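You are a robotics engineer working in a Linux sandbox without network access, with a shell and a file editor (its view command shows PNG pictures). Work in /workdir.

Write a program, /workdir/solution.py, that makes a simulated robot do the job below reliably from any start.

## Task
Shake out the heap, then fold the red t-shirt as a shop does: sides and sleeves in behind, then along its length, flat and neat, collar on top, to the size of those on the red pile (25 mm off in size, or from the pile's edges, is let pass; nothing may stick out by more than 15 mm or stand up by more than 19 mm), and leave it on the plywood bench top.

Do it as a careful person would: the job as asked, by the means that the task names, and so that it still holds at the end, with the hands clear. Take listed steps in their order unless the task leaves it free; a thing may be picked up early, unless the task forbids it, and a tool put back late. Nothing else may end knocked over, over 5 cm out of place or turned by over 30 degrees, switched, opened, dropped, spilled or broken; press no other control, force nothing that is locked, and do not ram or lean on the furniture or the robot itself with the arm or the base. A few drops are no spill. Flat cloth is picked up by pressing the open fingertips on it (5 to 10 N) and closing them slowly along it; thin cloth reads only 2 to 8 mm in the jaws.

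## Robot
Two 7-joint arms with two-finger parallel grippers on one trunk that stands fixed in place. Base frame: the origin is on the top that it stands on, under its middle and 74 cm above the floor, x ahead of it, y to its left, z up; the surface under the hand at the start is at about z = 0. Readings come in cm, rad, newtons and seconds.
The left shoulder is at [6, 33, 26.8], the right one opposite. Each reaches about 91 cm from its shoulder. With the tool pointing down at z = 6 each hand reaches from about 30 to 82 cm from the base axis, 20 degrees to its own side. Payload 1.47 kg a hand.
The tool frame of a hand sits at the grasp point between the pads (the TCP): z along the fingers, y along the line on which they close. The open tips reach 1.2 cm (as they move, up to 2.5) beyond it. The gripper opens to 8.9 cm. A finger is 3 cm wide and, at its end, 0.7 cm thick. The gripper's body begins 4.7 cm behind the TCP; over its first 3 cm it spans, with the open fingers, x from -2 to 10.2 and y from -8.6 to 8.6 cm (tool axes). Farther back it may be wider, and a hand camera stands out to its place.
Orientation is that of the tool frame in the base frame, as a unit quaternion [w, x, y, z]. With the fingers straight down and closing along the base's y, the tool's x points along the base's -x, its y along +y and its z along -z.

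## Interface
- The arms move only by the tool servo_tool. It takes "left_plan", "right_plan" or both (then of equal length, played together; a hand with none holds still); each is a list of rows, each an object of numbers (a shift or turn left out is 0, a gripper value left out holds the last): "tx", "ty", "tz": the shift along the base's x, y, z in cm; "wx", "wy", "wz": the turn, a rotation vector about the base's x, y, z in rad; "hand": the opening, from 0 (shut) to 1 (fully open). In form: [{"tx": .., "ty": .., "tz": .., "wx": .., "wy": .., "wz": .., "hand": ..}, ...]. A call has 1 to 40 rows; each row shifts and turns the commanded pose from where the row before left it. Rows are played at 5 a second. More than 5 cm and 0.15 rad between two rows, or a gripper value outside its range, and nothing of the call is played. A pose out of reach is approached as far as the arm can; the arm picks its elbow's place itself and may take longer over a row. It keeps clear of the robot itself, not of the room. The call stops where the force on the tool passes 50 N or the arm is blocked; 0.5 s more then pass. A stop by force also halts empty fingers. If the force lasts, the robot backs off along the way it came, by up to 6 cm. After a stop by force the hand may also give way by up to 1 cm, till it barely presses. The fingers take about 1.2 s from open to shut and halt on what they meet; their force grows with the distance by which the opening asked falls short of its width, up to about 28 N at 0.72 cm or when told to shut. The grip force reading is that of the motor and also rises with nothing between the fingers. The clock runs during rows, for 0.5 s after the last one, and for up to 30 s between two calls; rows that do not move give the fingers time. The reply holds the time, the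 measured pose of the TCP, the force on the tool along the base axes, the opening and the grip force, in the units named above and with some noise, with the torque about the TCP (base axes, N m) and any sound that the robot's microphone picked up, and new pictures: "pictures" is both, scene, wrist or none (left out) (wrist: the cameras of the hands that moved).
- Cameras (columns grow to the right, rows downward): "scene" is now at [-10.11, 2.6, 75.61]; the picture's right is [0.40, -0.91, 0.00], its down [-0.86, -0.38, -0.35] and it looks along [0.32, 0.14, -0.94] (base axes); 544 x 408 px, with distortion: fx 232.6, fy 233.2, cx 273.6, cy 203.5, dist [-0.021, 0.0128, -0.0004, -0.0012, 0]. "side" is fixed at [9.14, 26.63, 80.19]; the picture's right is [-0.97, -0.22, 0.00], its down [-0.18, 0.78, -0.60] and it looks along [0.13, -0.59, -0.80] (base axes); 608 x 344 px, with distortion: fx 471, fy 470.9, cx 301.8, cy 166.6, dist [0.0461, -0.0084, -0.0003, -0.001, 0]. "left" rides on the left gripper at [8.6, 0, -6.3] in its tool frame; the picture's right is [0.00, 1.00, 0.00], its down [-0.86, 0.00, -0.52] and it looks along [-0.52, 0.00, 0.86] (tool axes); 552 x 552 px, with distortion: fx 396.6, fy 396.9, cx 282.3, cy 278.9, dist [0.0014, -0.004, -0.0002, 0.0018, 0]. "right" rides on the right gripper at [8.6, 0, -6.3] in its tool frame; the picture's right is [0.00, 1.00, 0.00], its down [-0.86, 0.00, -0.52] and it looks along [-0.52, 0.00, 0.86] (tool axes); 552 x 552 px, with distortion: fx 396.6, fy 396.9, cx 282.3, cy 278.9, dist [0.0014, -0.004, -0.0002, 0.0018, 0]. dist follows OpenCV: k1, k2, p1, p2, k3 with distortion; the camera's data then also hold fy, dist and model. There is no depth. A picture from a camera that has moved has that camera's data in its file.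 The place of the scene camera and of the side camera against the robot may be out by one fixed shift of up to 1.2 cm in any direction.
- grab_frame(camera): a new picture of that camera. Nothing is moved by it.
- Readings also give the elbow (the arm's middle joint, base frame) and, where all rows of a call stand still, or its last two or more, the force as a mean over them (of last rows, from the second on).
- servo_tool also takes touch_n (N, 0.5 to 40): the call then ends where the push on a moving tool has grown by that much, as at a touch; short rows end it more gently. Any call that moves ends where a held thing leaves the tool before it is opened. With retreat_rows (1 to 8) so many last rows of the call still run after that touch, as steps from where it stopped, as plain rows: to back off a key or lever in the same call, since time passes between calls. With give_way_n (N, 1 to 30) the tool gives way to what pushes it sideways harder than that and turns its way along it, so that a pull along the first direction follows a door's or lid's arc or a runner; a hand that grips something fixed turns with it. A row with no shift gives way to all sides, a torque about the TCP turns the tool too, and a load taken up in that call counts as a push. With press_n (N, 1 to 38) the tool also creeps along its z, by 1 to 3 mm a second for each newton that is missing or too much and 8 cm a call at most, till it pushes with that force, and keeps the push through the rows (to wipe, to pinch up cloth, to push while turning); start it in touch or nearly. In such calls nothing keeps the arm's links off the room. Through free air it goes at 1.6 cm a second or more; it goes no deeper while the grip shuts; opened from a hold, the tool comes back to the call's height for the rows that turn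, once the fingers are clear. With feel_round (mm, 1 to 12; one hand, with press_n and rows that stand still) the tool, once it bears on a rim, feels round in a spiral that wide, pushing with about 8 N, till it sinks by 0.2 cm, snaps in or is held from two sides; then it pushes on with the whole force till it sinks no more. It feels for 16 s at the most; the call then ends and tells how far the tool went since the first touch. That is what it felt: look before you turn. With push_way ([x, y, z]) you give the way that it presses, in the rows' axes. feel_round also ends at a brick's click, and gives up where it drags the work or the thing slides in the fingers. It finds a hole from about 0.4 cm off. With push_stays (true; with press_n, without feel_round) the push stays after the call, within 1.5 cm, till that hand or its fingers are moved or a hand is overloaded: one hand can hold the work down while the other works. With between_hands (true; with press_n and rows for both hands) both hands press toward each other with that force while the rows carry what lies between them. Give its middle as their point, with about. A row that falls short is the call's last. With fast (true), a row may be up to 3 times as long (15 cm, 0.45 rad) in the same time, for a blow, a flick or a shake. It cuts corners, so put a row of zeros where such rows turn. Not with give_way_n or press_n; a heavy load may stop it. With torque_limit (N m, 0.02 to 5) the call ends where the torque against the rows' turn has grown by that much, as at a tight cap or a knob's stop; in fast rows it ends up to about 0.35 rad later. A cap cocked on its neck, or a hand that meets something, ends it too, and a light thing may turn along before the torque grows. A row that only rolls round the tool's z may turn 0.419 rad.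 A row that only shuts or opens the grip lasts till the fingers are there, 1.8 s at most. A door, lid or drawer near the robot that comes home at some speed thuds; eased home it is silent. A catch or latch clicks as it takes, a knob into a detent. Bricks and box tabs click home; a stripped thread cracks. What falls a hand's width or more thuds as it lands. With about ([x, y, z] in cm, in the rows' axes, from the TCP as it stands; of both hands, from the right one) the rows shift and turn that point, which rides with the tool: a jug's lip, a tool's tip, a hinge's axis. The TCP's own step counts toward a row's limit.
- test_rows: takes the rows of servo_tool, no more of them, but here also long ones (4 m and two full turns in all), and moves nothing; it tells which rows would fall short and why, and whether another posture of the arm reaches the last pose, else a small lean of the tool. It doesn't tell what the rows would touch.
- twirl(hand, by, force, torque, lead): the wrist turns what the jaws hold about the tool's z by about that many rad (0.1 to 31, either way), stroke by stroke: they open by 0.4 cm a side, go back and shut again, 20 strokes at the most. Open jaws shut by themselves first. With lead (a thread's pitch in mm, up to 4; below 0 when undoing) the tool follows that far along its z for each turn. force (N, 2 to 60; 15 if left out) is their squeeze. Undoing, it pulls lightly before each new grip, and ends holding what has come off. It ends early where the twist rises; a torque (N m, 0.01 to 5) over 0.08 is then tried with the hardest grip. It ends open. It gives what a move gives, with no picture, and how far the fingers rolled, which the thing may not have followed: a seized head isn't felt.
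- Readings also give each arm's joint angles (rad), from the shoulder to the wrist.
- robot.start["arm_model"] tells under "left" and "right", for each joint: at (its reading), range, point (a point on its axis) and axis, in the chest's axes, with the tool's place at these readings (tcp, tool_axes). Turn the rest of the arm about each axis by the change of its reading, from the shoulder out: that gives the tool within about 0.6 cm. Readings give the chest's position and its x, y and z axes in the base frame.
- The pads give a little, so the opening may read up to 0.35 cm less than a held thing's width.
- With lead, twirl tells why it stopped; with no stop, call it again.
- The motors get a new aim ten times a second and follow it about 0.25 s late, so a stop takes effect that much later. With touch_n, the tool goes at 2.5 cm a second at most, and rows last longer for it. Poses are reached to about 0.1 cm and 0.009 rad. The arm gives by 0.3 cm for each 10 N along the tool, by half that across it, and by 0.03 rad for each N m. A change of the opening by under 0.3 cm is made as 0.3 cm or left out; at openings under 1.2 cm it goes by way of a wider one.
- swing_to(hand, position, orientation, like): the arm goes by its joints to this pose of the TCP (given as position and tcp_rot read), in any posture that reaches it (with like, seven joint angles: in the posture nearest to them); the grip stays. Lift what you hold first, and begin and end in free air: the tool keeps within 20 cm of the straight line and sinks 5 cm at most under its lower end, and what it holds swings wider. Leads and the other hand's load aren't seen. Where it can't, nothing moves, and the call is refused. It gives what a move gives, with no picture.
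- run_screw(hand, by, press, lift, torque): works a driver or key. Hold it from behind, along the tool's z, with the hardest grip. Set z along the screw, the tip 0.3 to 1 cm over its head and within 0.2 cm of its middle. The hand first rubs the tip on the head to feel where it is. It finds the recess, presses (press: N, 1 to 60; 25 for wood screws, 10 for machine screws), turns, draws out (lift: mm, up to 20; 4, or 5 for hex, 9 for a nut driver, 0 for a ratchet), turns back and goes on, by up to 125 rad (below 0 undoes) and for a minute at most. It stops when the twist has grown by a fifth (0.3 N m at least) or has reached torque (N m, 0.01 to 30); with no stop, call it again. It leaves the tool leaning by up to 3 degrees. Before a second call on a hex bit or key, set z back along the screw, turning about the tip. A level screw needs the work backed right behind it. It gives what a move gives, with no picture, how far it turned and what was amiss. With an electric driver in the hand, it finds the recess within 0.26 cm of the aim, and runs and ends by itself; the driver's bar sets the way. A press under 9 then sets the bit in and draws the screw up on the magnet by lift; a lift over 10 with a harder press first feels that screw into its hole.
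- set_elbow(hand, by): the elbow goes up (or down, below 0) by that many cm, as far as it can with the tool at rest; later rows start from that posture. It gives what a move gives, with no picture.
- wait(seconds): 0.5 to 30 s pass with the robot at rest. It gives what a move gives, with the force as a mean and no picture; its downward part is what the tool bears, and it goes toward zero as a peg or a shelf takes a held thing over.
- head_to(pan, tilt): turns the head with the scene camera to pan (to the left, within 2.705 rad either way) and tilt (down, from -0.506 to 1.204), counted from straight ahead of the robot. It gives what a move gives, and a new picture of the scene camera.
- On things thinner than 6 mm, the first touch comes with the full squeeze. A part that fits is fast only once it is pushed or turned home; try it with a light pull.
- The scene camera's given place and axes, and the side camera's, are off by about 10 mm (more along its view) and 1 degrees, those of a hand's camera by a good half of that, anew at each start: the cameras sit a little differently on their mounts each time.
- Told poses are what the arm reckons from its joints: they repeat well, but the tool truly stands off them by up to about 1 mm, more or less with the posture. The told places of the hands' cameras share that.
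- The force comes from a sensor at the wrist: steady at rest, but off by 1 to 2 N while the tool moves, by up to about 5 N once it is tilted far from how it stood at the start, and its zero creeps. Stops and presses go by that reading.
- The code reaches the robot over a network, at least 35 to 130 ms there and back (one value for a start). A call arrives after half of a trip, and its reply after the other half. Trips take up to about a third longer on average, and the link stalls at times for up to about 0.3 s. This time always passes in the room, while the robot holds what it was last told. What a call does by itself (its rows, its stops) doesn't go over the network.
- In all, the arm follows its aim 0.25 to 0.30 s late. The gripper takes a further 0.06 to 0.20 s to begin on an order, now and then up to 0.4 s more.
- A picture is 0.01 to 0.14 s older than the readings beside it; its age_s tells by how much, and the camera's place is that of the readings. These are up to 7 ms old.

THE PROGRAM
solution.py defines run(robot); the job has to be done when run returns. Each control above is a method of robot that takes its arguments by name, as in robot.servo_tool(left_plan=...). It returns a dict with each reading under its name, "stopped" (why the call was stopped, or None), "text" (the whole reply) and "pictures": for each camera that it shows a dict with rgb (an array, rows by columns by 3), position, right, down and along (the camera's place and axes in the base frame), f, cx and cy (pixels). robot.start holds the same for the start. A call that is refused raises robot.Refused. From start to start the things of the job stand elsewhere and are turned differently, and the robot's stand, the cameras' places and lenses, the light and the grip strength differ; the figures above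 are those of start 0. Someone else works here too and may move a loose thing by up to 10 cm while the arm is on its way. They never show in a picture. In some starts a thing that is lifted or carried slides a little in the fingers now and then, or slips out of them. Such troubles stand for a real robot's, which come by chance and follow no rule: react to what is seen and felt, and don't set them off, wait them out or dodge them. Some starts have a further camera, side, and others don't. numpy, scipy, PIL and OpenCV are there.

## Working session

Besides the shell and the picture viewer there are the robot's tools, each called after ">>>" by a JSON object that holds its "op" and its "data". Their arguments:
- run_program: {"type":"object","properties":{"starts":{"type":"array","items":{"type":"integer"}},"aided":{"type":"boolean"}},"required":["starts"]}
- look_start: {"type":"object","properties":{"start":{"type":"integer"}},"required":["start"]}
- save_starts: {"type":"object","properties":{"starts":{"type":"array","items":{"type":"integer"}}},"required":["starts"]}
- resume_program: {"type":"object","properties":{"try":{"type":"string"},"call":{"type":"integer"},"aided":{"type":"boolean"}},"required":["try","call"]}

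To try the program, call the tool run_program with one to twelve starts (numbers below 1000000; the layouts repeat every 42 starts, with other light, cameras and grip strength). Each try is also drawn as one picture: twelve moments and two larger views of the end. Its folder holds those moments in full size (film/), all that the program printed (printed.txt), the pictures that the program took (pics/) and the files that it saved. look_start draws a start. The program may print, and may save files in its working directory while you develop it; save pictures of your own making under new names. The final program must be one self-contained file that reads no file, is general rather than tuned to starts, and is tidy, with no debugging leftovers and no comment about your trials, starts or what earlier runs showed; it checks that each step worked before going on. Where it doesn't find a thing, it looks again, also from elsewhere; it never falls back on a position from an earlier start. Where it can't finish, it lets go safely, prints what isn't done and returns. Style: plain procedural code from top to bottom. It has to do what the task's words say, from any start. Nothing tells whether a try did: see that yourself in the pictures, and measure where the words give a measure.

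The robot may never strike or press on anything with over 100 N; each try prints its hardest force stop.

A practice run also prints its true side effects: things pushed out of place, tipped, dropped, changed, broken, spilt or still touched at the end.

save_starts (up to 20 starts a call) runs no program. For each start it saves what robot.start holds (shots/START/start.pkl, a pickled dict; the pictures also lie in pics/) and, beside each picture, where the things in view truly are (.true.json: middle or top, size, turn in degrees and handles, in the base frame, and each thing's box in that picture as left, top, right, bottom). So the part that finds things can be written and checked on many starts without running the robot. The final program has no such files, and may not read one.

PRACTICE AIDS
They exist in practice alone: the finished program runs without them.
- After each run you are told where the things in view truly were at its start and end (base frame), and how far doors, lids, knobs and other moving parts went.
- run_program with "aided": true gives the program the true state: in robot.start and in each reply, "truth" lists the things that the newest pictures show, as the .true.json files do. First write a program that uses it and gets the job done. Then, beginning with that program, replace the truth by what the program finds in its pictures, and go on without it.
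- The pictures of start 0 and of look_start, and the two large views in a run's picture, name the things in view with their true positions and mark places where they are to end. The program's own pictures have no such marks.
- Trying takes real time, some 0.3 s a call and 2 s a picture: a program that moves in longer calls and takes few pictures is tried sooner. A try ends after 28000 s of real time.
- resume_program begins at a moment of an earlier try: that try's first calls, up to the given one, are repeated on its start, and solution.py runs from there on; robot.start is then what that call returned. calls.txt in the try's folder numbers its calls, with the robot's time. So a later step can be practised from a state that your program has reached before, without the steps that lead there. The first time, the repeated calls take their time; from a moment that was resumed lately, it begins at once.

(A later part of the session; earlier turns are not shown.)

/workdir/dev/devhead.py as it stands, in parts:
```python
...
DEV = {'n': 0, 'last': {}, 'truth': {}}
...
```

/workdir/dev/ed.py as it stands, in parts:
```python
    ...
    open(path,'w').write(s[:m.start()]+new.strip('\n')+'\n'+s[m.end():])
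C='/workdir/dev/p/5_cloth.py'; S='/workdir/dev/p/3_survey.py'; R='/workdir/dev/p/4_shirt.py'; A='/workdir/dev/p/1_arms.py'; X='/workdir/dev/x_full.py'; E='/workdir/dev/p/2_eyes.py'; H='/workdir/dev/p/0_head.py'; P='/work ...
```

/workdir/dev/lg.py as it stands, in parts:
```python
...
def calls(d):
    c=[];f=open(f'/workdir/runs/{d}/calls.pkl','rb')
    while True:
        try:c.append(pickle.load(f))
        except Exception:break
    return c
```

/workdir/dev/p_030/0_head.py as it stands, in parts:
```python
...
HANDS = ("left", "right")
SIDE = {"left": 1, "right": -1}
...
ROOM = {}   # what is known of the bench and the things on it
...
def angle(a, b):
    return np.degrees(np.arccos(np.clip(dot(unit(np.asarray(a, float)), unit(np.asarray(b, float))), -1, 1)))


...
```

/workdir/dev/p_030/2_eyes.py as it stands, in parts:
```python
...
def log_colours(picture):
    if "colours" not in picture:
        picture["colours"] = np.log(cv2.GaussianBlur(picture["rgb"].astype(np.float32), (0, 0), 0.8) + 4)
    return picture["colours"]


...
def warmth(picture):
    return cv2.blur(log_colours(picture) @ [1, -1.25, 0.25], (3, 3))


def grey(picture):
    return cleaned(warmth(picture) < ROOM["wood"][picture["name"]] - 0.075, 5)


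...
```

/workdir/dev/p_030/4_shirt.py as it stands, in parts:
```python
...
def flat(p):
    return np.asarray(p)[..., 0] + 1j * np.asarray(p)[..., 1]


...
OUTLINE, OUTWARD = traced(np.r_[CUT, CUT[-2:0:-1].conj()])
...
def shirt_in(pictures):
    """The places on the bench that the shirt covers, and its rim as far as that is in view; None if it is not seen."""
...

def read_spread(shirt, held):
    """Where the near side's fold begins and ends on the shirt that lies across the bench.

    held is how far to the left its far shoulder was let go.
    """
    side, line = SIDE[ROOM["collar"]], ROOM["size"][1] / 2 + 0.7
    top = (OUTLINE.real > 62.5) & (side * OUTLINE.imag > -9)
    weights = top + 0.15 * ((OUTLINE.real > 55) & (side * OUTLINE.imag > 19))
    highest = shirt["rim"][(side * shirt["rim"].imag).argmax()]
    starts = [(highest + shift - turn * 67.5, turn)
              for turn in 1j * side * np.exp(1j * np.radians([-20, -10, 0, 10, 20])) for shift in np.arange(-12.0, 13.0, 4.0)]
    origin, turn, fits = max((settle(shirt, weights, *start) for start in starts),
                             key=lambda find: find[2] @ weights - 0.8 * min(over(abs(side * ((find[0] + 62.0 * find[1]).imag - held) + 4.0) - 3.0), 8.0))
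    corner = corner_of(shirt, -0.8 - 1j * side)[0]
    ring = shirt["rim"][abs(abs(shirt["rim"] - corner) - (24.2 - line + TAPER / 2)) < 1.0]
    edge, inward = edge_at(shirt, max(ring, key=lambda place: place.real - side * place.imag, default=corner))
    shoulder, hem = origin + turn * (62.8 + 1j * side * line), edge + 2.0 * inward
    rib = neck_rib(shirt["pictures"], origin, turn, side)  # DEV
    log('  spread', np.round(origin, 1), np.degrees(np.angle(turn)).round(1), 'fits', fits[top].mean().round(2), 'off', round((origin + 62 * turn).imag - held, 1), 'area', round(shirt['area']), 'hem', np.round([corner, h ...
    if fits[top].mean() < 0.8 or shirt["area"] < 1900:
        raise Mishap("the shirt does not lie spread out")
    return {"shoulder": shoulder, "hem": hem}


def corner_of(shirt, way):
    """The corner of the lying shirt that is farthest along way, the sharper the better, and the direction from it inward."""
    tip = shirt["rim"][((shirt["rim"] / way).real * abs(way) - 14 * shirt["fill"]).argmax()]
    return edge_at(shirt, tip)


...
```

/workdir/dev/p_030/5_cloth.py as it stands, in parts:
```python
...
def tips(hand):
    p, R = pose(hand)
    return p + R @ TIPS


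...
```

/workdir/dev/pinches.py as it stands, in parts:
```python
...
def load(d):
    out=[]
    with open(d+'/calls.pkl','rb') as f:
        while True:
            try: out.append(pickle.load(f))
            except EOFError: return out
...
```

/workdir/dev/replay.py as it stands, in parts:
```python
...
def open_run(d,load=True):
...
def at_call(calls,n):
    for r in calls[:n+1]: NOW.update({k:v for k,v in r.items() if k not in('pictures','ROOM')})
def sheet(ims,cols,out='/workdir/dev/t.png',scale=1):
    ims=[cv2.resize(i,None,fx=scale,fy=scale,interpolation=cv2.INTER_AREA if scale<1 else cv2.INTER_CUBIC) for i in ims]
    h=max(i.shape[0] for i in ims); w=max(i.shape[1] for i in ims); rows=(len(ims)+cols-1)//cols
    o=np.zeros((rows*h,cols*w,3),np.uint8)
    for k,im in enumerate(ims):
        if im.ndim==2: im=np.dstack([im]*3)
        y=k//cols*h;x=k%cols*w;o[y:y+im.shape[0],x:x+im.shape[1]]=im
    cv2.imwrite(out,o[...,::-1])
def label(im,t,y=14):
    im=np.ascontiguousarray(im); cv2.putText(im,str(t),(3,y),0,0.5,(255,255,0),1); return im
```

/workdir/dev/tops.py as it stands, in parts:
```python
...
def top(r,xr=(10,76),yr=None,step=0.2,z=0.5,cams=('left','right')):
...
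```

```bash
cd /workdir; grep -h "^  basket {" -A1 runs/030_start*/log.txt | cut -c1-200; ls runs/030_start55/pics | sed -n 1,30p | tr '\n' ' '; python3 - <<'E'
import pickle
f=open('runs/030_start55/calls.pkl','rb')
r=pickle.load(f)
for t in r.get('truth',[]): print(t)
E
```

```text
  basket {'middle': [36.81, 19.13, 0.0], 'axis': [1.0, -0.07, 0.0], 'length': 30.14, 'width': 22.97, 'top': 8.8} 
  [([14.2, -59.6, 1.7], -108.0), ([36.0, 19.2, 4.3], 177.0)]
--
  basket {'middle': [46.05, 27.56, 0.0], 'axis': [0.88, -0.48, 0.0], 'length': 29.91, 'width': 22.88, 'top': 7.6} 
  [([20.3, -65.0, 3.7], -82.0), ([46.3, 27.1, 4.3], 151.0)]
--
  basket {'middle': [32.16, 15.51, 0.0], 'axis': [1.0, -0.09, 0.0], 'length': 30.97, 'width': 24.03, 'top': 6.0} 
  [([16.6, -68.6, 3.7], -83.0), ([33.4, 15.3, 4.3], 176.0)]
--
  basket {'middle': [36.57, 26.39, 0.0], 'axis': [0.99, -0.12, 0.0], 'length': 30.37, 'width': 22.75, 'top': 8.0} 
  [([22.4, -69.9, 3.7], -86.0), ([37.3, 26.1, 4.3], 173.0)]
--
  basket {'middle': [42.59, 14.43, 0.0], 'axis': [0.93, -0.36, 0.0], 'length': 30.09, 'width': 23.08, 'top': 7.6} 
  [([15.6, -65.3, 3.7], -90.0), ([43.2, 15.1, 4.3], 159.0)]
--
  basket {'middle': [28.2, -57.28, 0.0], 'axis': [0.87, 0.49, 0.0], 'length': 30.0, 'width': 23.24, 'top': 8.0} 
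  [([35.8, 21.6, 1.7], 92.0), ([28.5, -57.2, 4.3], 29.0)]
--
  basket {'middle': [36.73, 17.68, 0.0], 'axis': [0.95, 0.32, 0.0], 'length': 29.98, 'width': 23.15, 'top': 7.6} 
  [([23.6, -68.8, 3.7], -80.0), ([35.9, 17.7, 4.3], -162.0)]
--
  basket {'middle': [40.7, 20.04, 0.0], 'axis': [0.95, -0.32, 0.0], 'length': 30.17, 'width': 23.05, 'top': 7.6} 
  [([17.5, -68.8, 3.7], -78.0), ([40.6, 21.1, 4.3], 161.0)]
--
  basket {'middle': [29.73, -20.33, 0.0], 'axis': [0.98, 0.2, 0.0], 'length': 29.95, 'width': 23.12, 'top': 8.4} 
  [([32.1, 62.0, 3.7], 89.0), ([30.0, -20.6, 4.3], 12.0)]
--
  basket {'middle': [31.85, 17.26, 0.0], 'axis': [0.96, 0.28, 0.0], 'length': 29.38, 'width': 18.0, 'top': 7.6} 
  [([23.4, -66.0, 3.7], -82.0), ([31.3, 19.8, 4.3], -163.0)]
--
  basket {'middle': [45.73, 19.36, 0.0], 'axis': [0.91, -0.42, 0.0], 'length': 30.03, 'width': 22.98, 'top': 8.8} 
  [([24.3, -69.0, 3.7], -97.0), ([45.9, 18.9, 4.3], 154.0)]
--
  basket {'middle': [31.01, -54.46, 0.0], 'axis': [1.0, -0.07, 0.0], 'length': 29.82, 'width': 23.05, 'top': 9.6} 
  [([36.5, 33.3, 1.7], 87.0), ([30.7, -53.6, 4.3], -4.0)]
000_left.json 000_left.png 000_right.json 000_right.png 000_scene.json 000_scene.png 000_side.json 000_side.png 004_left.json 004_left.png 004_right.json 004_right.png 005_left.json 005_left.png 005_right.json 005_right.png 006_left.json 006_left.png 006_right.json 006_right.png 008_left.json 008_left.png 008_right.json 008_right.png 009_left.json 009_left.png 009_right.json 009_right.png 010_right.json 010_right.png {'name': 'plywood bench top', 'top': [34.0, -27.0, 0.0], 'size': [138.0, 78.0], 'yaw': -90.0}
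{'name': 'red t-shirt', 'centre': [19.6, -12.5, 4.1], 'corners': [[9.3, -5.4, 0.9], [13.1, -21.0, 5.8], [29.6, -18.9, 0.8], [27.1, 0.4, 0.9]], 'top_z': 13.1, 'own_corners': [[29.1, -11.2, 0.9], [18.8, -14.7, 0.1], [28.2, -1.8, 0.8], [27.1, -18.9, 0.1]], 'lies_open': 0.12, 'neck': [9.0, -9.1, 0.4]}
{'name': 'folded red t-shirt', 'centre': [23.4, -66.0, 3.7], 'size': [28.6, 37.2, 2.0], 'yaw': -82.0, 'tilt': 0, 'foot_top_z': [2.8, 4.7]}
{'name': 'washing basket', 'centre': [31.3, 19.8, 4.3], 'size': [30.0, 23.0, 8.5], 'yaw': -163.0, 'tilt': 0, 'foot_top_z': [0.0, 8.5]}
{'name': 'folded red t-shirt', 'centre': [24.8, -64.6, 1.7], 'size': [28.6, 37.2, 2.0], 'yaw': -84.0, 'tilt': 0, 'foot_top_z': [0.4, 3.0]}
{'name': 'shirt board', 'centre': [24.0, -65.5, 0.4], 'size': [30.0, 37.0, 0.8], 'yaw': -83.0, 'tilt': 0, 'foot_top_z': [0.0, 0.8]}
```

```bash
cd /workdir; cat dev/seq.py; cat dev/replay.py
```

```text
"""python3 dev/seq.py '017_start0:53-68 ...' : every scene/wrist picture in a range of calls; look_down as top views"""
import sys
_args=sys.argv[1].split(); sys.argv=sys.argv[:1]; __name__='x'
exec(open('/workdir/dev/tops.py').read())
ims=[]; W=int(os.environ.get('W',380))
for a in _args:
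    d,ns=a.split(':'); calls=open_run(d); a,b=map(int,ns.split('-'))
    for r in calls[a:b+1]:
        at_call(calls,r['n']); P=r['pictures']
        if not P: continue
        if 'look_down' in r['tag']: im=top(r,(6,74),None,0.2)
        elif 'look_at' in r['tag']: im=next(iter(P.values()))['rgb']
        elif 'scene' in P: im=P['scene']['rgb'][:,60:-60]
        else: continue
        im=cv2.resize(im,None,fx=W/max(im.shape),fy=W/max(im.shape),interpolation=cv2.INTER_AREA)
        ims.append(label(im,f"{d[4:]} #{r['n']} {r['tag'].split()[1][:24]}"))
sheet(ims,int(os.environ.get('COLS',5)))
"""load pictures of a run as the program sees them: calls = open_run('009_start1'); calls[n]['pictures'][cam]"""
import json,re,ast,cv2,numpy as np,pickle,os,glob,sys
os.makedirs('/tmp/mock',exist_ok=True); _src=open('/workdir/solution.py').read(); os.chdir('/tmp/mock')
exec(_src)
log=print
def open_run(d,load=True):
    d=d if d.startswith('/') else '/workdir/runs/'+d
    calls=[]
    with open(d+'/calls.pkl','rb') as f:
        while True:
            try: calls.append(pickle.load(f))
            except Exception: break
    files={c:sorted(glob.glob(d+f'/pics/*_{c}.png')) for c in ('left','right','scene','side')}
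    cur={}
    for r in calls:
        cur=dict(cur,**{k:v for k,v in r.items() if k not in('pictures','ROOM')})
        r['T']=next((t for t in r.get('truth',[]) if t['name']=='red t-shirt'),None)
        for c,p in r['pictures'].items():
            f=files[c].pop(0) if files[c] else None
            p.update(name=c,readings=cur,file=f,n=r['n'])
            if load and f: p['rgb']=cv2.imread(f)[...,::-1].copy()
    NOW.update(calls[0]); ROOM.clear(); ROOM.update([r['ROOM'] for r in calls if r['ROOM'] is not None][-1])
    return calls
def at_call(calls,n):
    for r in calls[:n+1]: NOW.update({k:v for k,v in r.items() if k not in('pictures','ROOM')})
def sheet(ims,cols,out='/workdir/dev/t.png',scale=1):
    ims=[cv2.resize(i,None,fx=scale,fy=scale,interpolation=cv2.INTER_AREA if scale<1 else cv2.INTER_CUBIC) for i in ims]
    h=max(i.shape[0] for i in ims); w=max(i.shape[1] for i in ims); rows=(len(ims)+cols-1)//cols
    o=np.zeros((rows*h,cols*w,3),np.uint8)
    for k,im in enumerate(ims):
        if im.ndim==2: im=np.dstack([im]*3)
        y=k//cols*h;x=k%cols*w;o[y:y+im.shape[0],x:x+im.shape[1]]=im
    cv2.imwrite(out,o[...,::-1])
def label(im,t,y=14):
    im=np.ascontiguousarray(im); cv2.putText(im,str(t),(3,y),0,0.5,(255,255,0),1); return im
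```

```bash
cd /workdir; export OPENBLAS_NUM_THREADS=1; cat > /tmp/b.py <<'E'
exec(open('/workdir/dev/replay.py').read())
calls=open_run('030_start55')
ims=[]
for r in calls[:14]:
    if 'look_closely<survey' in r['tag'] and r['pictures']:
        for p in r['pictures'].values():
            if p['name']=='left':
                ims.append(label(p['rgb'].copy(),r['n'])); ims.append(grey(p)*255)
sheet(ims,4,scale=0.7)
E
python3 /tmp/b.py
```

```text
(no output)
```

View /workdir/dev/t.png

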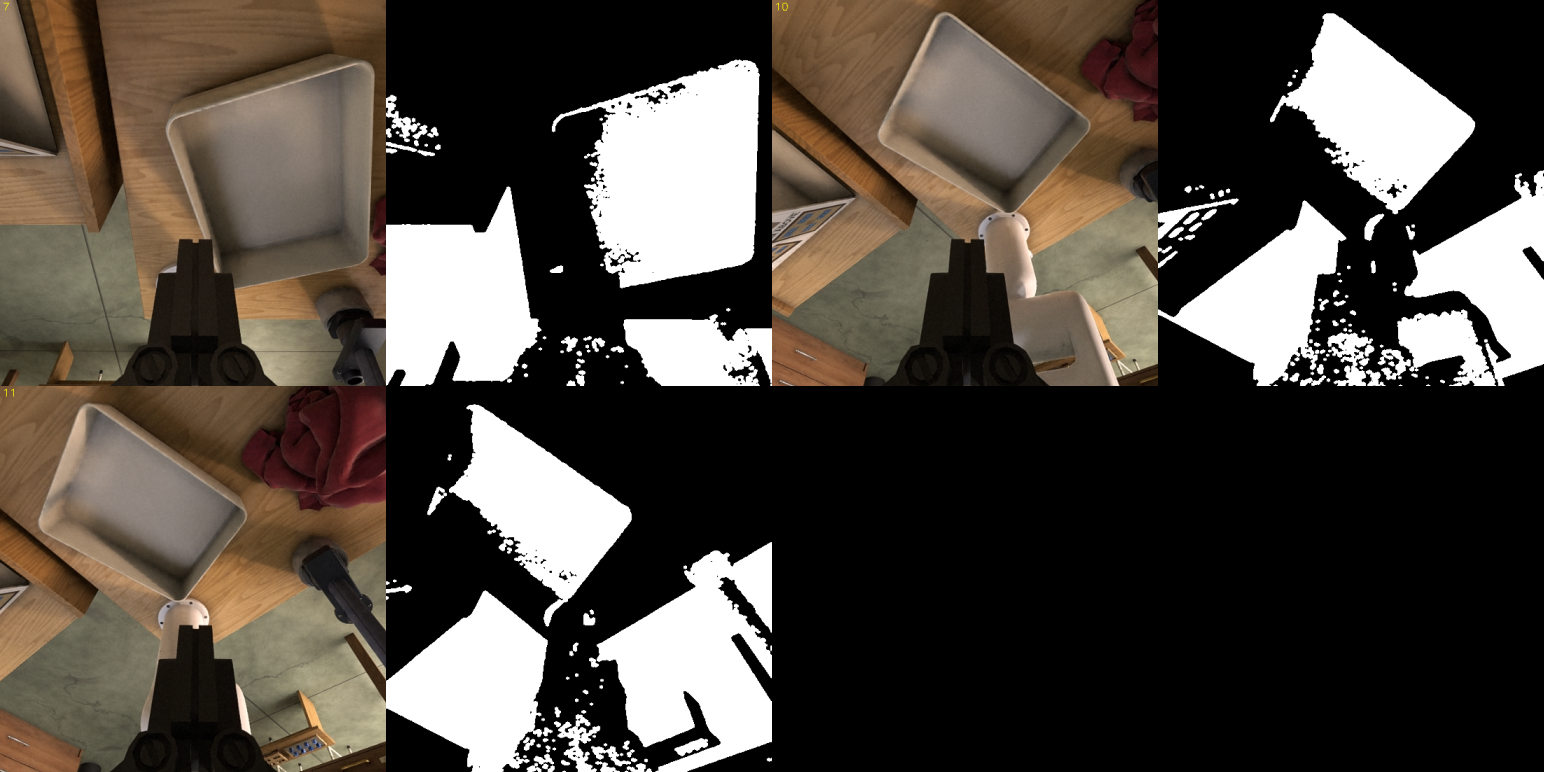

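```bash
cd /workdir; export OPENBLAS_NUM_THREADS=1; cat > /tmp/b.py <<'E'
exec(open('/workdir/dev/replay.py').read())
ims=[]
for s in (55,44,67,42):
  calls=open_run('030_start%d'%s,load=False)
  rs=[r for r in calls[:14] if 'look_closely<survey' in r['tag'] and r['pictures']]
  p=next(iter(rs[-1]['pictures'].values())); p['rgb']=cv2.imread(p['file'])[...,::-1].copy()
  ims.append(label(p['rgb'].copy(),s))
  w=warmth(p)-ROOM['wood'][p['name']]
  ims.append(cv2.applyColorMap(np.clip(128+w*128/0.16,0,255).astype(np.uint8),cv2.COLORMAP_JET)[...,::-1])
  w=cv2.blur(log_colours(p)@[1,-1.55,0.55],(3,3)); w=w-np.median(w[:320])
  ims.append(cv2.applyColorMap(np.clip(128+w*128/0.16,0,255).astype(np.uint8),cv2.COLORMAP_JET)[...,::-1])
  w=cv2.blur(log_colours(p)@[1,0,-1],(3,3)); w=w-np.median(w[:320])
  ims.append(cv2.applyColorMap(np.clip(128+w*128/0.8,0,255).astype(np.uint8),cv2.COLORMAP_JET)[...,::-1])
  print(s,ROOM['wood'])
sheet(ims,4,scale=0.6)
E
python3 /tmp/b.py
```

```text
55 {'right': np.float64(0.13066502412160239), 'left': np.float64(0.17166316310564675)}
44 {'right': np.float64(0.10222833487722607), 'left': np.float64(0.1074950615564982)}
67 {'right': np.float64(0.1444258173306783), 'left': np.float64(0.12110548880365159)}
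42 {'right': np.float64(0.05872122844060262), 'left': np.float64(0.10116901331477694)}
```

View /workdir/dev/t.png

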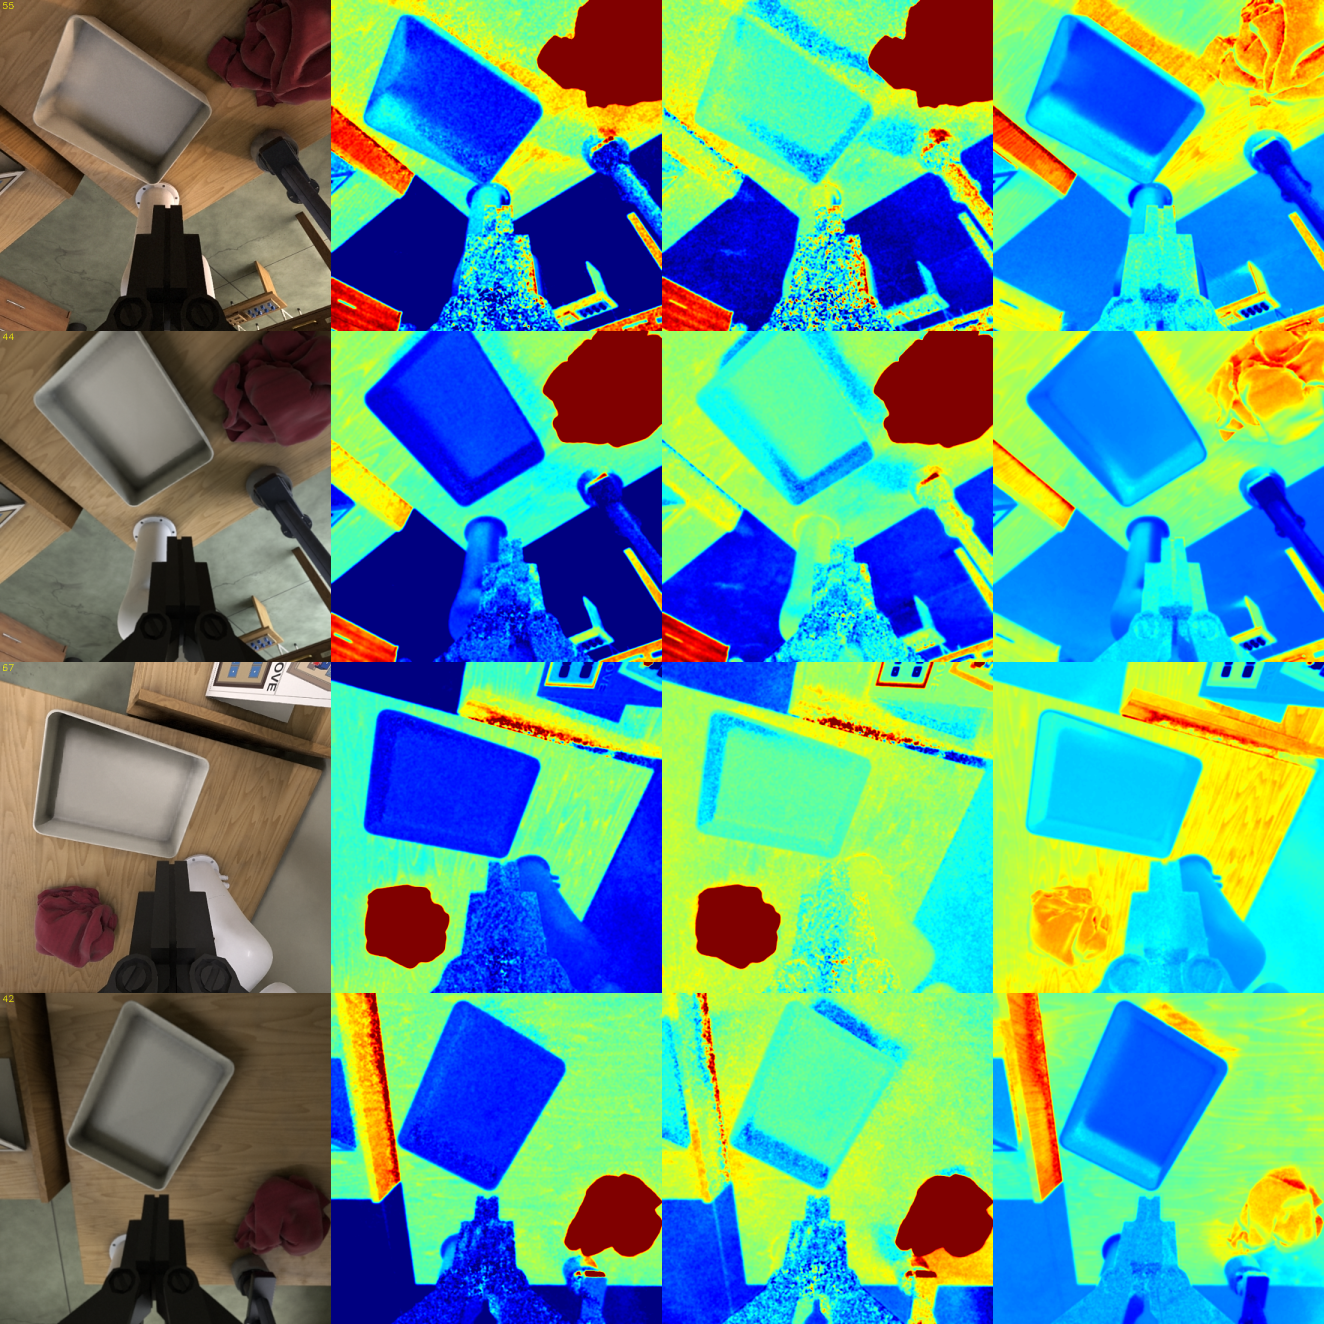

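```bash
cd /workdir; export OPENBLAS_NUM_THREADS=1; python3 dev/flow.py 030 '44 45 46 48 50 52 53 67 101' | cut -c1-330; cat dev/slv.py; cat dev/spr.py
```

```text
===== 44
  g:H0 5.6 g:S1 4.3 g:S0 6.6 L53.0@1.5 L54.7@4.0 
  #40@122 cuts [(0, 0.0, 0.0), (0, 0.0, 0.3), (0, 0.0, 0.0)]
   g:S1 1.7 g:S0 1.8 L52.0@2.2 L53.0@4.7 
  #55@169 cuts [(0, 0.06, 0.0), (0, 0.51, 0.2), (0, 0.01, 0.0)]
   g:S1 2.2 g:H0 3.4 L54.7@1.2 L59.3@4.7 
  #68@215 cuts [(0, 0.19, 0.0), (0, 0.0, 2.1), (0, 0.0, 0.0)]
  @215 MISHAP the shoulders were not found
   
  end 248 real 3900
===== 45
  
  #17@40 !!! carry_basket<move_basket<prepare stopped in row 16 (right hand): the held thing left the tool; the commanded 
  @40 MISHAP a move stopped in row 16 (right hand): the held thing left the tool
   g:H1 11.8 g:H0 1.1 g:S1 14.6 L70.4@2.4 L72.8@5.0 
  #54@158 cuts [(0, 0.0, 2.0), (0, 0.0, 0.0), (0, 0.0, 0.1)]
   g:H1 4.8 g:S0 14.8 L70.9@2.0 L75.2@4.6 
  #68@206 cuts [(73, 0.83, 0.0), (67, 0.61, 0.0), (0, 0.18, 0.1)]
   g:H0 5.6 g:S1 18.6 L70.8@2.2 L73.4@5.5 
  #83@258 cuts [(0, 0.0, 3.0), (0, 0.0, 0.0), (0, 0.0, 0.4)]
   g:H1 6.1 g:S0 14.2 L71.9@2.9 L75.5@5.6 
  #103@322 cuts [(59, 0.66, 0.0), (0, 0.0, 0.2), (0, 0.43, 0.0)]
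  @322 MISHAP the shoulders were not found
   
  end 354 real 4113
===== 46
  g:H1 14.1 g:H0 3.5 g:S1 13.0 L71.7@2.4 L74.1@4.8 
  #43@130 cuts [(0, 0.0, 0.0), (0, 0.0, 0.0), (0, 0.0, 0.0)]
   g:S1 2.0 g:H0 2.4 L76.1@2.5 L80.3@4.3 
  #56@181 cuts [(118, 0.73, 1.0), (95, 0.79, 0.6), (88, 0.76, 0.4)]
   shoulders [31.-13.j 57.-41.j] 0.2 0.0 L41.0@3.8 g:H0 1.4 L63.6@4.0 
  #70@233 spread fits 0.97 off -1.2 area 2674 length 58.2 rib 0.9 False
   L66.8@4.5 
  #81@269 spread fits 0.97 off -5.0 area 2540 length 59.6 rib 3.3 True
   L63.2@4.4 
  #90@298 measured length: 66.8, width: 28.8, beyond: 0.6, collar: 0.98, rib: 3.20, creases: 15.89} taper -0.3 neck (31.6+0.4j) 
  #95@319 measured length: 36.8, width: 30.6, beyond: 1.3, collar: 0.99, rib: 3.0, creases: 13.5} taper -2.6 neck (16.7-1j) 
   relief [1.2 1.6 2.6 3.2 3.6 4.1 4.2] relief [0.4 1.4 2.4 2.7 3.  3.3 3.3] 
  #108@356 measured length: 37.0, width: 31.0, beyond: 1.1, collar: 0.98, rib: 3.09, creases: 8.80} taper -4.1 neck (16.7-1.1j) 
  @356 MISHAP its width is off
   
  end 392 real 4289
===== 48
  g:H0 6.9 g:S1 1.6 g:H0 2.2 L73.6@2.7 L76.9@5.1 
  #38@113 cuts [(0, 0.0, 0.0), (0, 0.59, 0.0), (0, 0.0, 0.0)]
   g:H0 1.9 g:S1 3.4 L76.4@2.9 L80.9@5.0 
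  #51@160 cuts [(0, 0.0, 0.2), (0, 0.0, 1.1), (0, 0.0, 2.1)]
   g:H0 2.0 g:S1 2.9 L72.1@3.2 L77.6@5.2 
  #65@212 cuts [(132, 0.94, 4.1), (86, 0.81, 0.6), (0, 0.39, 0.0)]
   shoulders [55.-10.j 28.-37.j] 0.5 0.0 L47.5@2.7 g:H0 2.1 L62.3@4.9 
  #79@255 spread fits 0.85 off 1.4 area 2316 length 59.2 rib 1.8 True
   L62.5@4.5 
  #86@276 measured length: 67.1, width: 26.4, beyond: 1.4, collar: 0.99, rib: 2.29, creases: 8.39} taper -1.4 neck (31.7-0.5j) 
  #91@295 measured length: 35.7, width: 27.1, beyond: 3.7, collar: 0.98, rib: 2.5, creases: 10.39} taper -1.7 neck (16.1+0.4j) 
   relief [0.8 1.4 2.7 3.5 4.2 4.8 4.8] relief [0.4 1.  2.2 2.8 3.3 3.8 3.9] relief [0.8 1.2 2.  2.8 3.1 3.4 3.6] relief [0.6 1.  1.8 2.4 2.8 3.4 3.4] 
  #118@377 measured length: 35.8, width: 27.8, beyond: 3.6, collar: 0.97, rib: 2.40, creases: 10.39} taper -4.3 neck (16.1+0.6j) 
  @377 MISHAP something sticks out
   
  end 411 real 4799
===== 50
  g:H0 4.4 g:S1 13.6 g:H0 1.7 L71.6@2.3 L74.5@5.8 
  #42@129 cuts [(0, 0.0, 0.4), (0, 0.0, 0.0), (0, 0.16, 0.0)]
   g:S1 1.3 g:H0 1.2 L75.4@1.9 L79.9@5.7 
  #57@183 cuts [(112, 0.93, 0.0), (82, 0.68, 0.0), (78, 0.67, 0.6)]
   shoulders [55.+33.j 31. +3.j] 0.3 0.0 L39.9@4.5 g:H1 3.1 L60.9@4.5 
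  #72@233 spread fits 0.93 off -1.0 area 2735 length 59.8 rib 1.4 True
   L64.0@4.5 
  #80@261 measured length: 67.9, width: 30.9, beyond: 1.5, collar: 0.83, rib: 1.89, creases: 16.29} taper -2.5 neck (32-1.9j) 
  @261 MISHAP its width is off
   L62.4@5.1 
  #89@288 spread fits 0.97 off -3.3 area 2597 length 60.2 rib 1.0 False
   L64.6@4.4 
  #98@317 spread fits 0.97 off -4.4 area 2503 length 59.5 rib 1.3 True
   L63.5@4.2 
  #106@341 measured length: 67.8, width: 31.0, beyond: 0.9, collar: 0.98, rib: 1.70, creases: 19.20} taper -0.1 neck (32.2+1.1j) 
  @341 MISHAP its width is off
  @341 MISHAP the sides did not fold in neatly
   
  end 376 real 4687
===== 52
  g:H0 7.3 g:S1 3.1 g:H0 2.8 L70.3@2.2 L73.1@4.3 
  #42@133 cuts [(0, 0.0, 0.1), (0, 0.0, 0.4), (0, 0.0, 0.0)]
   g:H1 1.5 g:S0 13.5 L71.3@2.7 L74.0@5.3 
  #57@182 cuts [(0, 0.0, 0.5), (0, 0.0, 0.1), (0, 0.07, 0.6)]
   g:S0 2.2 g:H1 1.1 L75.0@2.0 L79.7@4.5 
  #72@235 cuts [(132, 0.73, 5.0), (88, 0.68, 0.7), (78, 0.64, 0.5)]
   shoulders [54.+35.j 31. +6.j] 0.3 0.0 L38.5@4.2 g:H0 2.2 L60.8@4.3 
  #86@284 spread fits 0.98 off 0.1 area 2637 length 58.3 rib 0.8 False
   L64.8@4.3 
  #95@315 spread fits 0.93 off -4.5 area 2536 length 59.6 rib 2.1 True
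   L62.7@4.2 
  #105@347 measured length: 66.2, width: 28.3, beyond: 1.1, collar: 0.97, rib: 2.0, creases: 9.30} taper -2.4 neck (31.3-0.2j) 
  #110@367 measured length: 37.0, width: 30.4, beyond: 1.3, collar: 0.91, rib: 2.59, creases: 9.39} taper -7.1 neck (16.8-2.5j) 
   relief [0.6 1.3 2.2 3.5 3.9 4.5 4.5] relief [0.4 1.  2.  2.7 3.  3.5 5.4] relief [0.6 1.2 2.  2.7 3.  3.5 3.6] relief [0.6 1.1 1.8 2.5 2.9 3.3 3.5] 
  #137@447 measured length: 37.2, width: 30.7, beyond: 1.0, collar: 0.92, rib: 2.5, creases: 9.39} taper -6.5 neck (17-2.7j) 
   
  end 486 real 5124
===== 53
  g:H0 4.1 g:S1 7.1 g:H0 4.0 L65.7@1.8 L70.1@4.2 
  #40@120 cuts [(0, 0.0, 1.3), (0, 0.0, 1.7), (0, 0.0, 0.5)]
   g:H0 5.0 g:S1 2.4 L78.6@2.4 L81.3@7.1 
  #53@167 cuts [(69, 0.78, 0.0), (0, 0.56, 6.8), (0, 0.52, 0.2)]
   g:S0 1.6 g:S1 2.6 L69.6@2.2 L71.5@5.2 
  #67@217 cuts [(0, 0.0, 0.0), (0, 0.0, 0.0), (0, 0.43, 0.0)]
   g:H0 2.0 g:S1 2.0 L69.5@2.0 L73.3@5.6 
  #80@262 cuts [(122, 0.83, 7.2), (71, 0.76, 0.0), (0, 0.48, 0.0)]
   shoulders [58.+27.j 33. -4.j] 0.2 0.0 L45.4@3.5 g:H0 3.2 L62.8@3.6 
  #95@317 spread fits 0.92 off 5.1 area 2291 length 54.1 rib 1.1 True
   L61.8@3.9 
  #103@344 spread fits 0.96 off 5.3 area 2533 length 62.2 rib 0.7 False
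  @344 MISHAP the sides did not fold in neatly
   
  end 382 real 4817
===== 67
  g:S1 1.9 g:H0 2.0 g:S1 2.7 L79.3@2.6 L82.0@2.8 
  #38@122 cuts [(130, 0.98, 4.1), (91, 0.77, 0.2), (0, 0.48, 0.0)]
   shoulders [29.-26.j 54.-55.j] 0.2 0.0 
  @131 MISHAP the fingers did not catch the shirt
   g:H0 2.1 g:S1 2.6 g:H0 3.8 L73.5@2.4 L79.8@4.6 
  #57@199 cuts [(140, 0.99, 8.4), (87, 0.79, 0.2), (0, 0.29, 0.8)]
   shoulders [30.-28.j 54.-57.j] 0.3 0.0 L40.5@3.8 g:H1 1.1 L57.3@9.8 
  #72@254 spread fits 0.97 off 0.5 area 2326 length 55.9 rib 0.9 False
   L63.9@4.2 
  #79@282 spread fits 0.98 off 1.5 area 2342 length 59.6 rib 2.6 True
   L64.6@5.0 
  #86@306 measured length: 68.4, width: 29.2, beyond: 1.8, collar: 1.0, rib: 3.09, creases: 11.69} taper -0.4 neck (32.4+0.1j) 
  @306 MISHAP its width is off
   L63.2@4.7 
  #92@330 spread fits 0.88 off 3.2 area 2127 length 55.8 rib 0.6 False
   L61.1@4.3 
  #98@354 spread fits 0.86 off 2.5 area 2524 length 59.9 rib 0.8 True
   L68.2@4.9 
  #105@379 measured length: 66.8, width: 28.3, beyond: 6.1, collar: 0.86, rib: 0.80, creases: 14.30} taper 9.5 neck (30.6-0.5j) 
  @379 MISHAP something sticks out, its collar does not lie flat on top
  @379 MISHAP the sides did not fold in neatly
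   
  end 413 real 4989
===== 101
  g:H0 5.0 g:S1 9.9 g:H0 3.9 L55.7@1.9 L58.5@4.4 
  #41@120 cuts [(0, 0.0, 0.7), (0, 0.0, 0.2), (0, 0.0, 0.4)]
   g:H0 3.1 g:S1 15.9 L63.8@1.9 L66.0@4.9 
  #56@168 cuts [(0, 0.0, 0.0), (0, 0.43, 0.7), (0, 0.12, 0.0)]
   g:H0 4.3 g:S1 7.2 L69.1@2.3 L70.2@5.5 
  #72@218 cuts [(0, 0.0, 0.0), (0, 0.0, 0.0), (0, 0.0, 0.0)]
   g:H1 4.7 g:S0 2.6 L76.7@2.0 L79.6@4.7 
  #90@280 cuts [(0, 0.0, 9.8), (0, 0.0, 0.0), (0, 0.35, 0.0)]
  @280 MISHAP the shoulders were not found
   
  end 315 real 4045
exec(open('/workdir/dev/tops.py').read().split("if __name__")[0])
log=lambda *a:None
import pickle
if not os.path.exists('/tmp/lays.pkl'):
  out=[]
  for d in sorted(sum([glob.glob('/workdir/runs/'+a+'_start*') for a in '028 029 030'.split()],[])):
    calls=open_run(d); s=d.split('/')[-1]
    for k,r in enumerate(calls):
        if 'look_down<find_shirt<shake_by_ends' in r['tag'] and r['pictures'] and r['T'] and not ('look_down' in calls[k-1]['tag'] and calls[k-1]['pictures']):
            at_call(calls,k); ROOM.update(r['ROOM']); sh=shirt_in([p for c,p in r['pictures'].items() if c in HANDS])
            if not sh or read_shoulders(sh): continue
            c=flat(np.array(r['T']['centre'])).imag; im=top(r,step=0.3,yr=(c+46,c-46),xr=(20,72))
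            sh.pop('pictures'); out.append((s[1:3]+'/'+s[9:]+f' #{k}',sh,r['T'],im,c,dict(ROOM)))
  pickle.dump(out,open('/tmp/lays.pkl','wb'))
def sleeve_tip(shirt):
    rim, nearest = shirt["rim"], corner_of(shirt, -1.0)
    side = np.sign(2 * nearest[0].imag - rim.imag.min() - rim.imag.max())
    ring = rim[abs(abs(rim - nearest[0]) - 24.0) < 1.0]
    crooked = abs(np.linspace(nearest[0], ring[(side * ring.imag).argmax()], 20)[:, None] - rim).min(1).max()
    hem = crooked < 1.6 and shirt["area"] > 1300
    return corner_of(shirt, -1.0 - 1j * side) if hem else nearest, f"{crooked:.1f}"+(' hem' if hem else '')
ims=[]
for name,sh,T,im,c,room in pickle.load(open('/tmp/lays.pkl','rb')):
    ROOM.update(room); (tip,inw),hem=sleeve_tip(sh)
    px=lambda z:(int((c+46-z.imag)/0.3),int((72-z.real)/0.3))
    cv2.line(im,px(tip),px(tip+4*inw),(255,255,255),2)
    print(name,hem,round(sh['area']),round(abs(flat(np.array(T['own_corners']))[2:]-tip).min()),end=' | ')
    ims.append(label(im,f"{name} {hem} {abs(flat(np.array(T['own_corners']))[2:]-tip).min():.0f}"))
sheet(ims,6)
"""python3 dev/spr.py RUN 'starts': each spread, with the grips that followed"""
exec(open('/workdir/dev/tops.py').read().split("if __name__")[0])
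ims=[]; step=float(os.environ.get('STEP',0.25))
for s in sys.argv[2].split():
    calls=open_run(f'{sys.argv[1]}_start{s}')
    for k,r in enumerate(calls[:-1]):
        if not('look_down' in r['tag'] and re.search(os.environ.get('TAG','lay_spread|lay_strip|fold_length|pat_flat'),r['tag']) and r['pictures']): continue
        if 'look_down' in calls[k-1]['tag'] and (calls[k-1]['pictures'] or 'look_down' in calls[k-2]['tag']): continue
        at_call(calls,k); ROOM.update(r['ROOM']); c=ROOM['middle']
        im=top(r,step=step,yr=(c+44,c-44),xr=(10,72))
        px=lambda z:(int((c+44-z.imag)/step),int((72-z.real)/step))
        for q in calls[k+1:k+7]:
            if q['tag'].startswith('6rows pinch') or (q['args'] or {}).get('press_n'):
                at_call(calls,q['n'])
                for h in HANDS:
                    if h+'_plan' in q['args']:
                        z,j=flat(tips(h)),flat(pose(h)[1][:,1]); cv2.line(im,px(z-2.2*j),px(z+2.2*j),(255,255,255),2)
                        cv2.putText(im,f"{NOW[h+'_grip_width']}/{NOW[h+'_grasp_force']:.0f}",px(z-4-1j),0,0.35,(255,255,255),1)
                break
        ims.append(label(im,f'{s} #{k}'))
sheet(ims,int(os.environ.get('COLS',5)))
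```

```bash
cd /workdir; export OPENBLAS_NUM_THREADS=1; COLS=6 python3 dev/spr.py 030 '50 53 67'
```

```text
(no output)
```

View /workdir/dev/t.png

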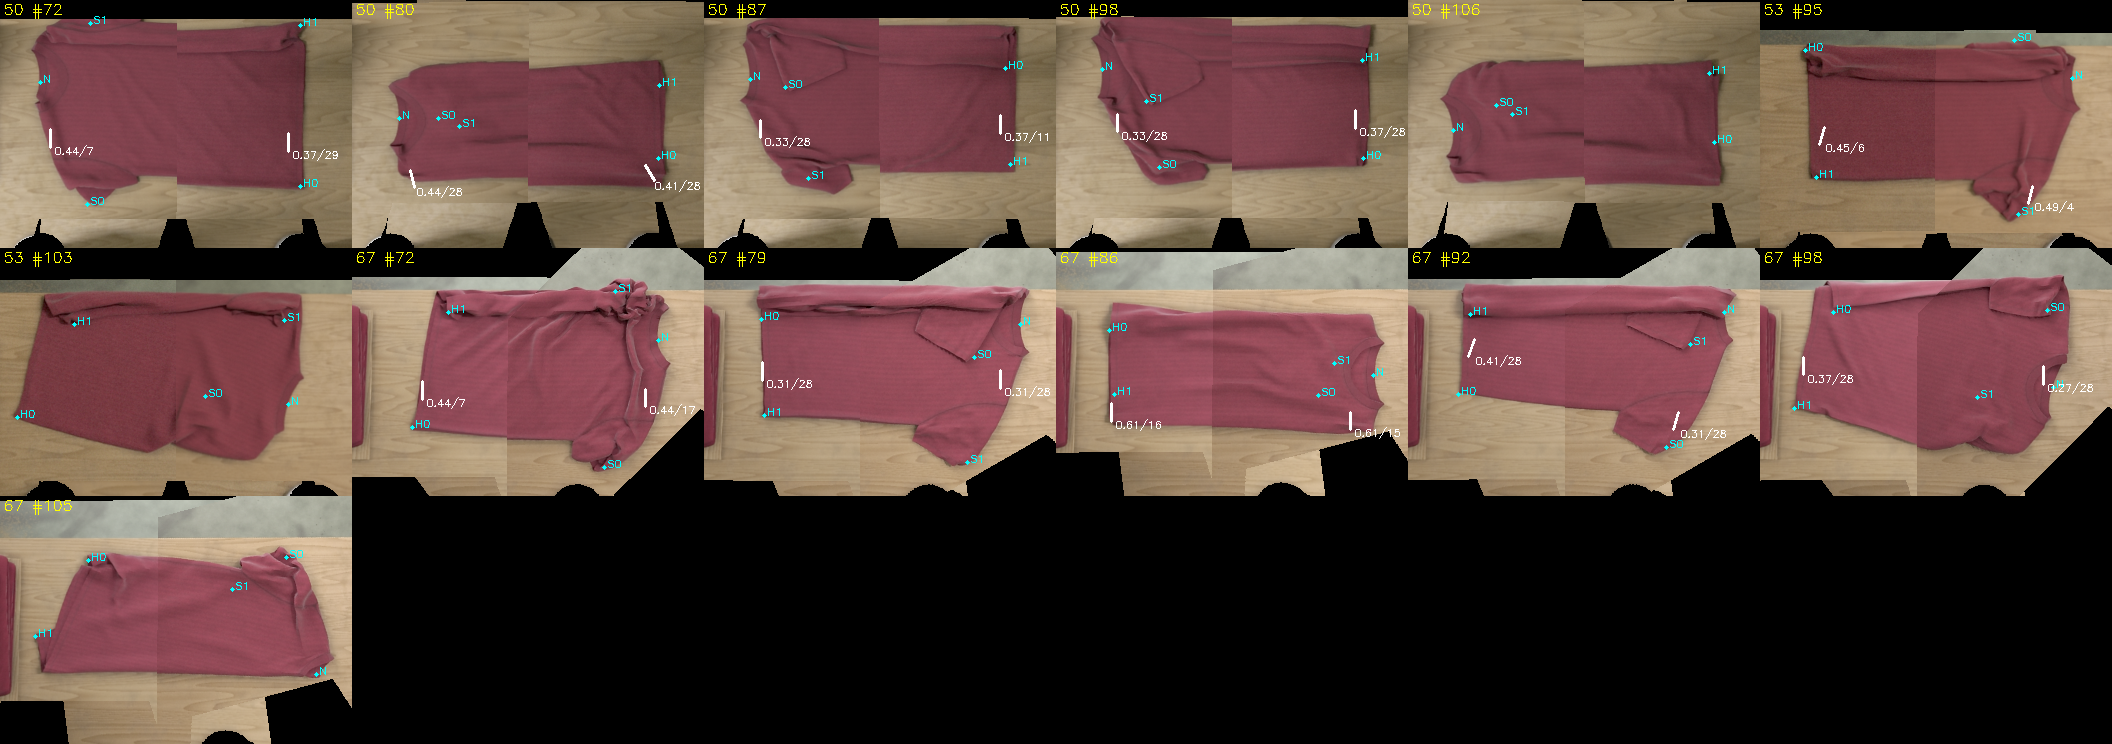

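```bash
cd /workdir; export OPENBLAS_NUM_THREADS=1; cat > dev/sprd.py <<'E'
"""data set of spreads -> /tmp/spreads.pkl"""
exec(open('/workdir/dev/tops.py').read().split("if __name__")[0])
log=lambda *a:None
out=[]
for d in sorted(sum([glob.glob('/workdir/runs/'+a+'_start*') for a in sys.argv[1].split()],[])):
    calls=open_run(d,load=False); s=d.split('/')[-1]
    for k,r in enumerate(calls):
        if 'look_down<find_shirt<lay_spread' in r['tag'] and r['pictures'] and r['T'] and not ('look_down' in calls[k-1]['tag'] and calls[k-1]['pictures']):
            for p in r['pictures'].values(): p['rgb']=cv2.imread(p['file'])[...,::-1].copy()
            j=max(j for j in range(k) if 'carry<lay<' in calls[j]['tag'])
            ROOM.update(r['ROOM']); at_call(calls,j); held=tips(ROOM['collar'])[1]; ends={h:tips(h) for h in HANDS}
            at_call(calls,k); sh=shirt_in([p for c,p in r['pictures'].items() if c in HANDS])
            if not sh: continue
            c=ROOM['middle']; im=top(r,step=0.25,yr=(c+44,c-44),xr=(10,72))
            for p in sh['pictures']: p.pop('colours',0); p['readings']=None
            out.append(dict(name=s[1:3]+'/'+s[9:]+f' #{k}',sh=sh,T=r['T'],im=im,c=c,room=dict(ROOM),held=held,ends=ends,first='lay_spread<spread' in r['tag']))
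pickle.dump(out,open('/tmp/spreads.pkl','wb')); print(len(out))
E
python3 dev/sprd.py '026 027 028 029 030'
cat > dev/sprf.py <<'E'
exec(open('/workdir/dev/tops.py').read().split("if __name__")[0])
log=lambda *a:None
src=open('/workdir/dev/p/4_shirt.py').read()
src=src[src.index('def read_spread'):src.index('def corner_of')]
src=src.replace("    if fits[top]","    DEV['fit']=origin,turn,fits[top].mean(),shoulder,hem\n    if fits[top]")
exec(src)
ims=[]
for e in pickle.load(open('/tmp/spreads.pkl','rb')):
    ROOM.update(e['room']); im=e['im'].copy(); c=e['c']
    try: read_spread(e['sh'],e['held']); ok=''
    except Mishap: ok='REJ'
    o,t,f,s,h=DEV['fit']; px=lambda z:(int((c+44-z.imag)/0.25),int((72-z.real)/0.25))
    for z in (o+t*OUTLINE)[OUTLINE.real>55]: cv2.circle(im,px(z),1,(0,255,0),-1)
    for z in (s,h): cv2.circle(im,px(z),3,(255,255,255),-1)
    err=o+t*66.4-flat(np.array(e['T']['neck']))
    print(e['name'],np.round(err,1),round(np.degrees(np.angle(t/(1j*SIDE[ROOM['collar']])))*SIDE[ROOM['collar']]),round(f,2),round(e['sh']['area']),round(abs(s-h),1),ok,end=' | ')
    ims.append(label(im,f"{e['name']} {f:.2f} {abs(s-h):.1f} {ok}"))
a=int(os.environ.get('A',0)); sheet(ims[a:a+30],6)
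E
python3 dev/sprf.py
```

```text
56
29/103 #54 (0.9-5.7j) -4 0.87 1803 48.8 REJ | 29/107 #57 (-20.1-1.2j) 4 0.85 2172 52.9  | 29/107 #63 (16.1-5.5j) 6 0.89 2444 54.9  | 29/107 #69 (-3.9+0.7j) 12 0.85 1918 53.8  | 29/43 #78 (1+1.2j) -7 0.96 2403 54.8  | 29/49 #79 (0.9-0j) -12 0.94 2540 57.2  | 29/49 #88 (1+0.8j) -4 0.99 2546 56.9  | 29/51 #54 (1.1+2.8j) -14 0.92 2530 56.8  | 29/51 #61 (1.6+0.3j) 0 0.99 2640 61.0  | 29/51 #63 (1.4+0.5j) 0 0.99 2665 61.5  | 29/51 #71 (-0.5+0.2j) 1 0.95 2552 59.9  | 29/51 #79 (2.2+0.4j) -1 1.0 2614 61.3  | 29/51 #81 (2+0.4j) -2 1.0 2644 61.6  | 29/58 #65 (1.2-2j) -6 0.92 2025 53.4  | 29/58 #72 (-2.4+0.9j) 11 0.99 2177 48.7  | 29/58 #78 (0.6+0.9j) -2 0.99 2536 58.6  | 29/59 #54 (-3.8+3.6j) -9 0.88 2340 54.9  | 29/59 #63 (1.2+0.5j) 5 0.98 2590 60.0  | 29/59 #65 (0.5+0.4j) 6 0.98 2696 60.2  | 29/59 #72 (-0.1+0.3j) 3 0.93 2399 60.2  | 29/59 #74 (-0+0.5j) 2 0.96 2506 60.2  | 29/59 #81 (2.4+0.4j) 0 0.98 2407 60.9  | 29/59 #83 (2.1+0.5j) 0 0.98 2529 61.2  | 29/62 #53 (-4.4+0.9j) -1 0.88 2155 55.3  | 29/62 #60 (1.2-0.2j) 8 0.98 2533 58.8  | 29/62 #67 (-1.1-0.7j) 5 0.99 2229 58.8  | 29/62 #83 (0.8-0.6j) 6 0.93 2194 58.5  | 29/62 #85 (0.6-0.6j) 6 0.98 2200 58.7  | 29/72 #66 (1.1+1j) -8 0.99 2219 52.7  | 29/72 #76 (-0.2+1.4j) -5 0.98 2376 57.5  | 29/72 #79 (-0.6+1.3j) -5 0.97 2395 57.3  | 29/72 #87 (-0.5+1.2j) 2 0.99 2464 52.6  | 29/75 #55 (-12.6+6.3j) -9 0.85 2010 48.7  | 29/75 #63 (15.5+3.6j) 1 0.88 2613 58.4  | 29/75 #71 (-11.6-2.4j) 12 0.91 1931 53.5  | 29/75 #73 (-11.3-2.1j) 12 0.88 1946 53.8  | 29/75 #105 (-14.4+2.3j) 0 0.89 2145 52.1  | 29/79 #51 (-6-1.2j) 7 0.85 1646 53.7 REJ | 29/79 #85 (-6.5-8.6j) -7 0.88 1992 49.5  | 30/46 #70 (-14.9-3.1j) 14 0.98 2674 53.7  | 30/46 #79 (-0.6-1.4j) 2 0.96 2566 59.6  | 30/46 #81 (-0.7-1.4j) 1 0.97 2541 59.7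  | 30/48 #79 (-14.3+2.8j) 20 0.87 2316 53.8  | 30/50 #72 (0.6-0.1j) 0 0.93 2735 59.8  | 30/50 #87 (2.2+0.1j) 1 0.96 2598 60.2  | 30/50 #89 (2.4+0.1j) 1 0.96 2600 60.4  | 30/50 #98 (0.8+0.1j) 5 0.97 2503 59.5  | 30/52 #86 (-15.4-4.1j) 15 0.96 2637 54.1  | 30/52 #95 (-0.7-2j) 0 0.93 2536 59.6  | 30/53 #95 (-15.9+3.7j) 19 0.92 2291 54.1  | 30/53 #103 (15.7-1.9j) 1 0.96 2533 62.2  | 30/55 #97 (1.4-0.1j) 4 0.97 2626 57.3  | 30/67 #72 (0.7+0.2j) -6 0.97 2326 55.9  | 30/67 #79 (0.9+0.4j) -1 0.98 2342 59.6  | 30/67 #92 (-14.5+2.8j) 18 0.88 2127 55.8  | 30/67 #98 (17.6-2.9j) 3 0.86 2524 59.9  | 
```

```bash
cd /workdir; export OPENBLAS_NUM_THREADS=1; A=26 python3 dev/sprf.py >/dev/null
```

```text
(no output)
```

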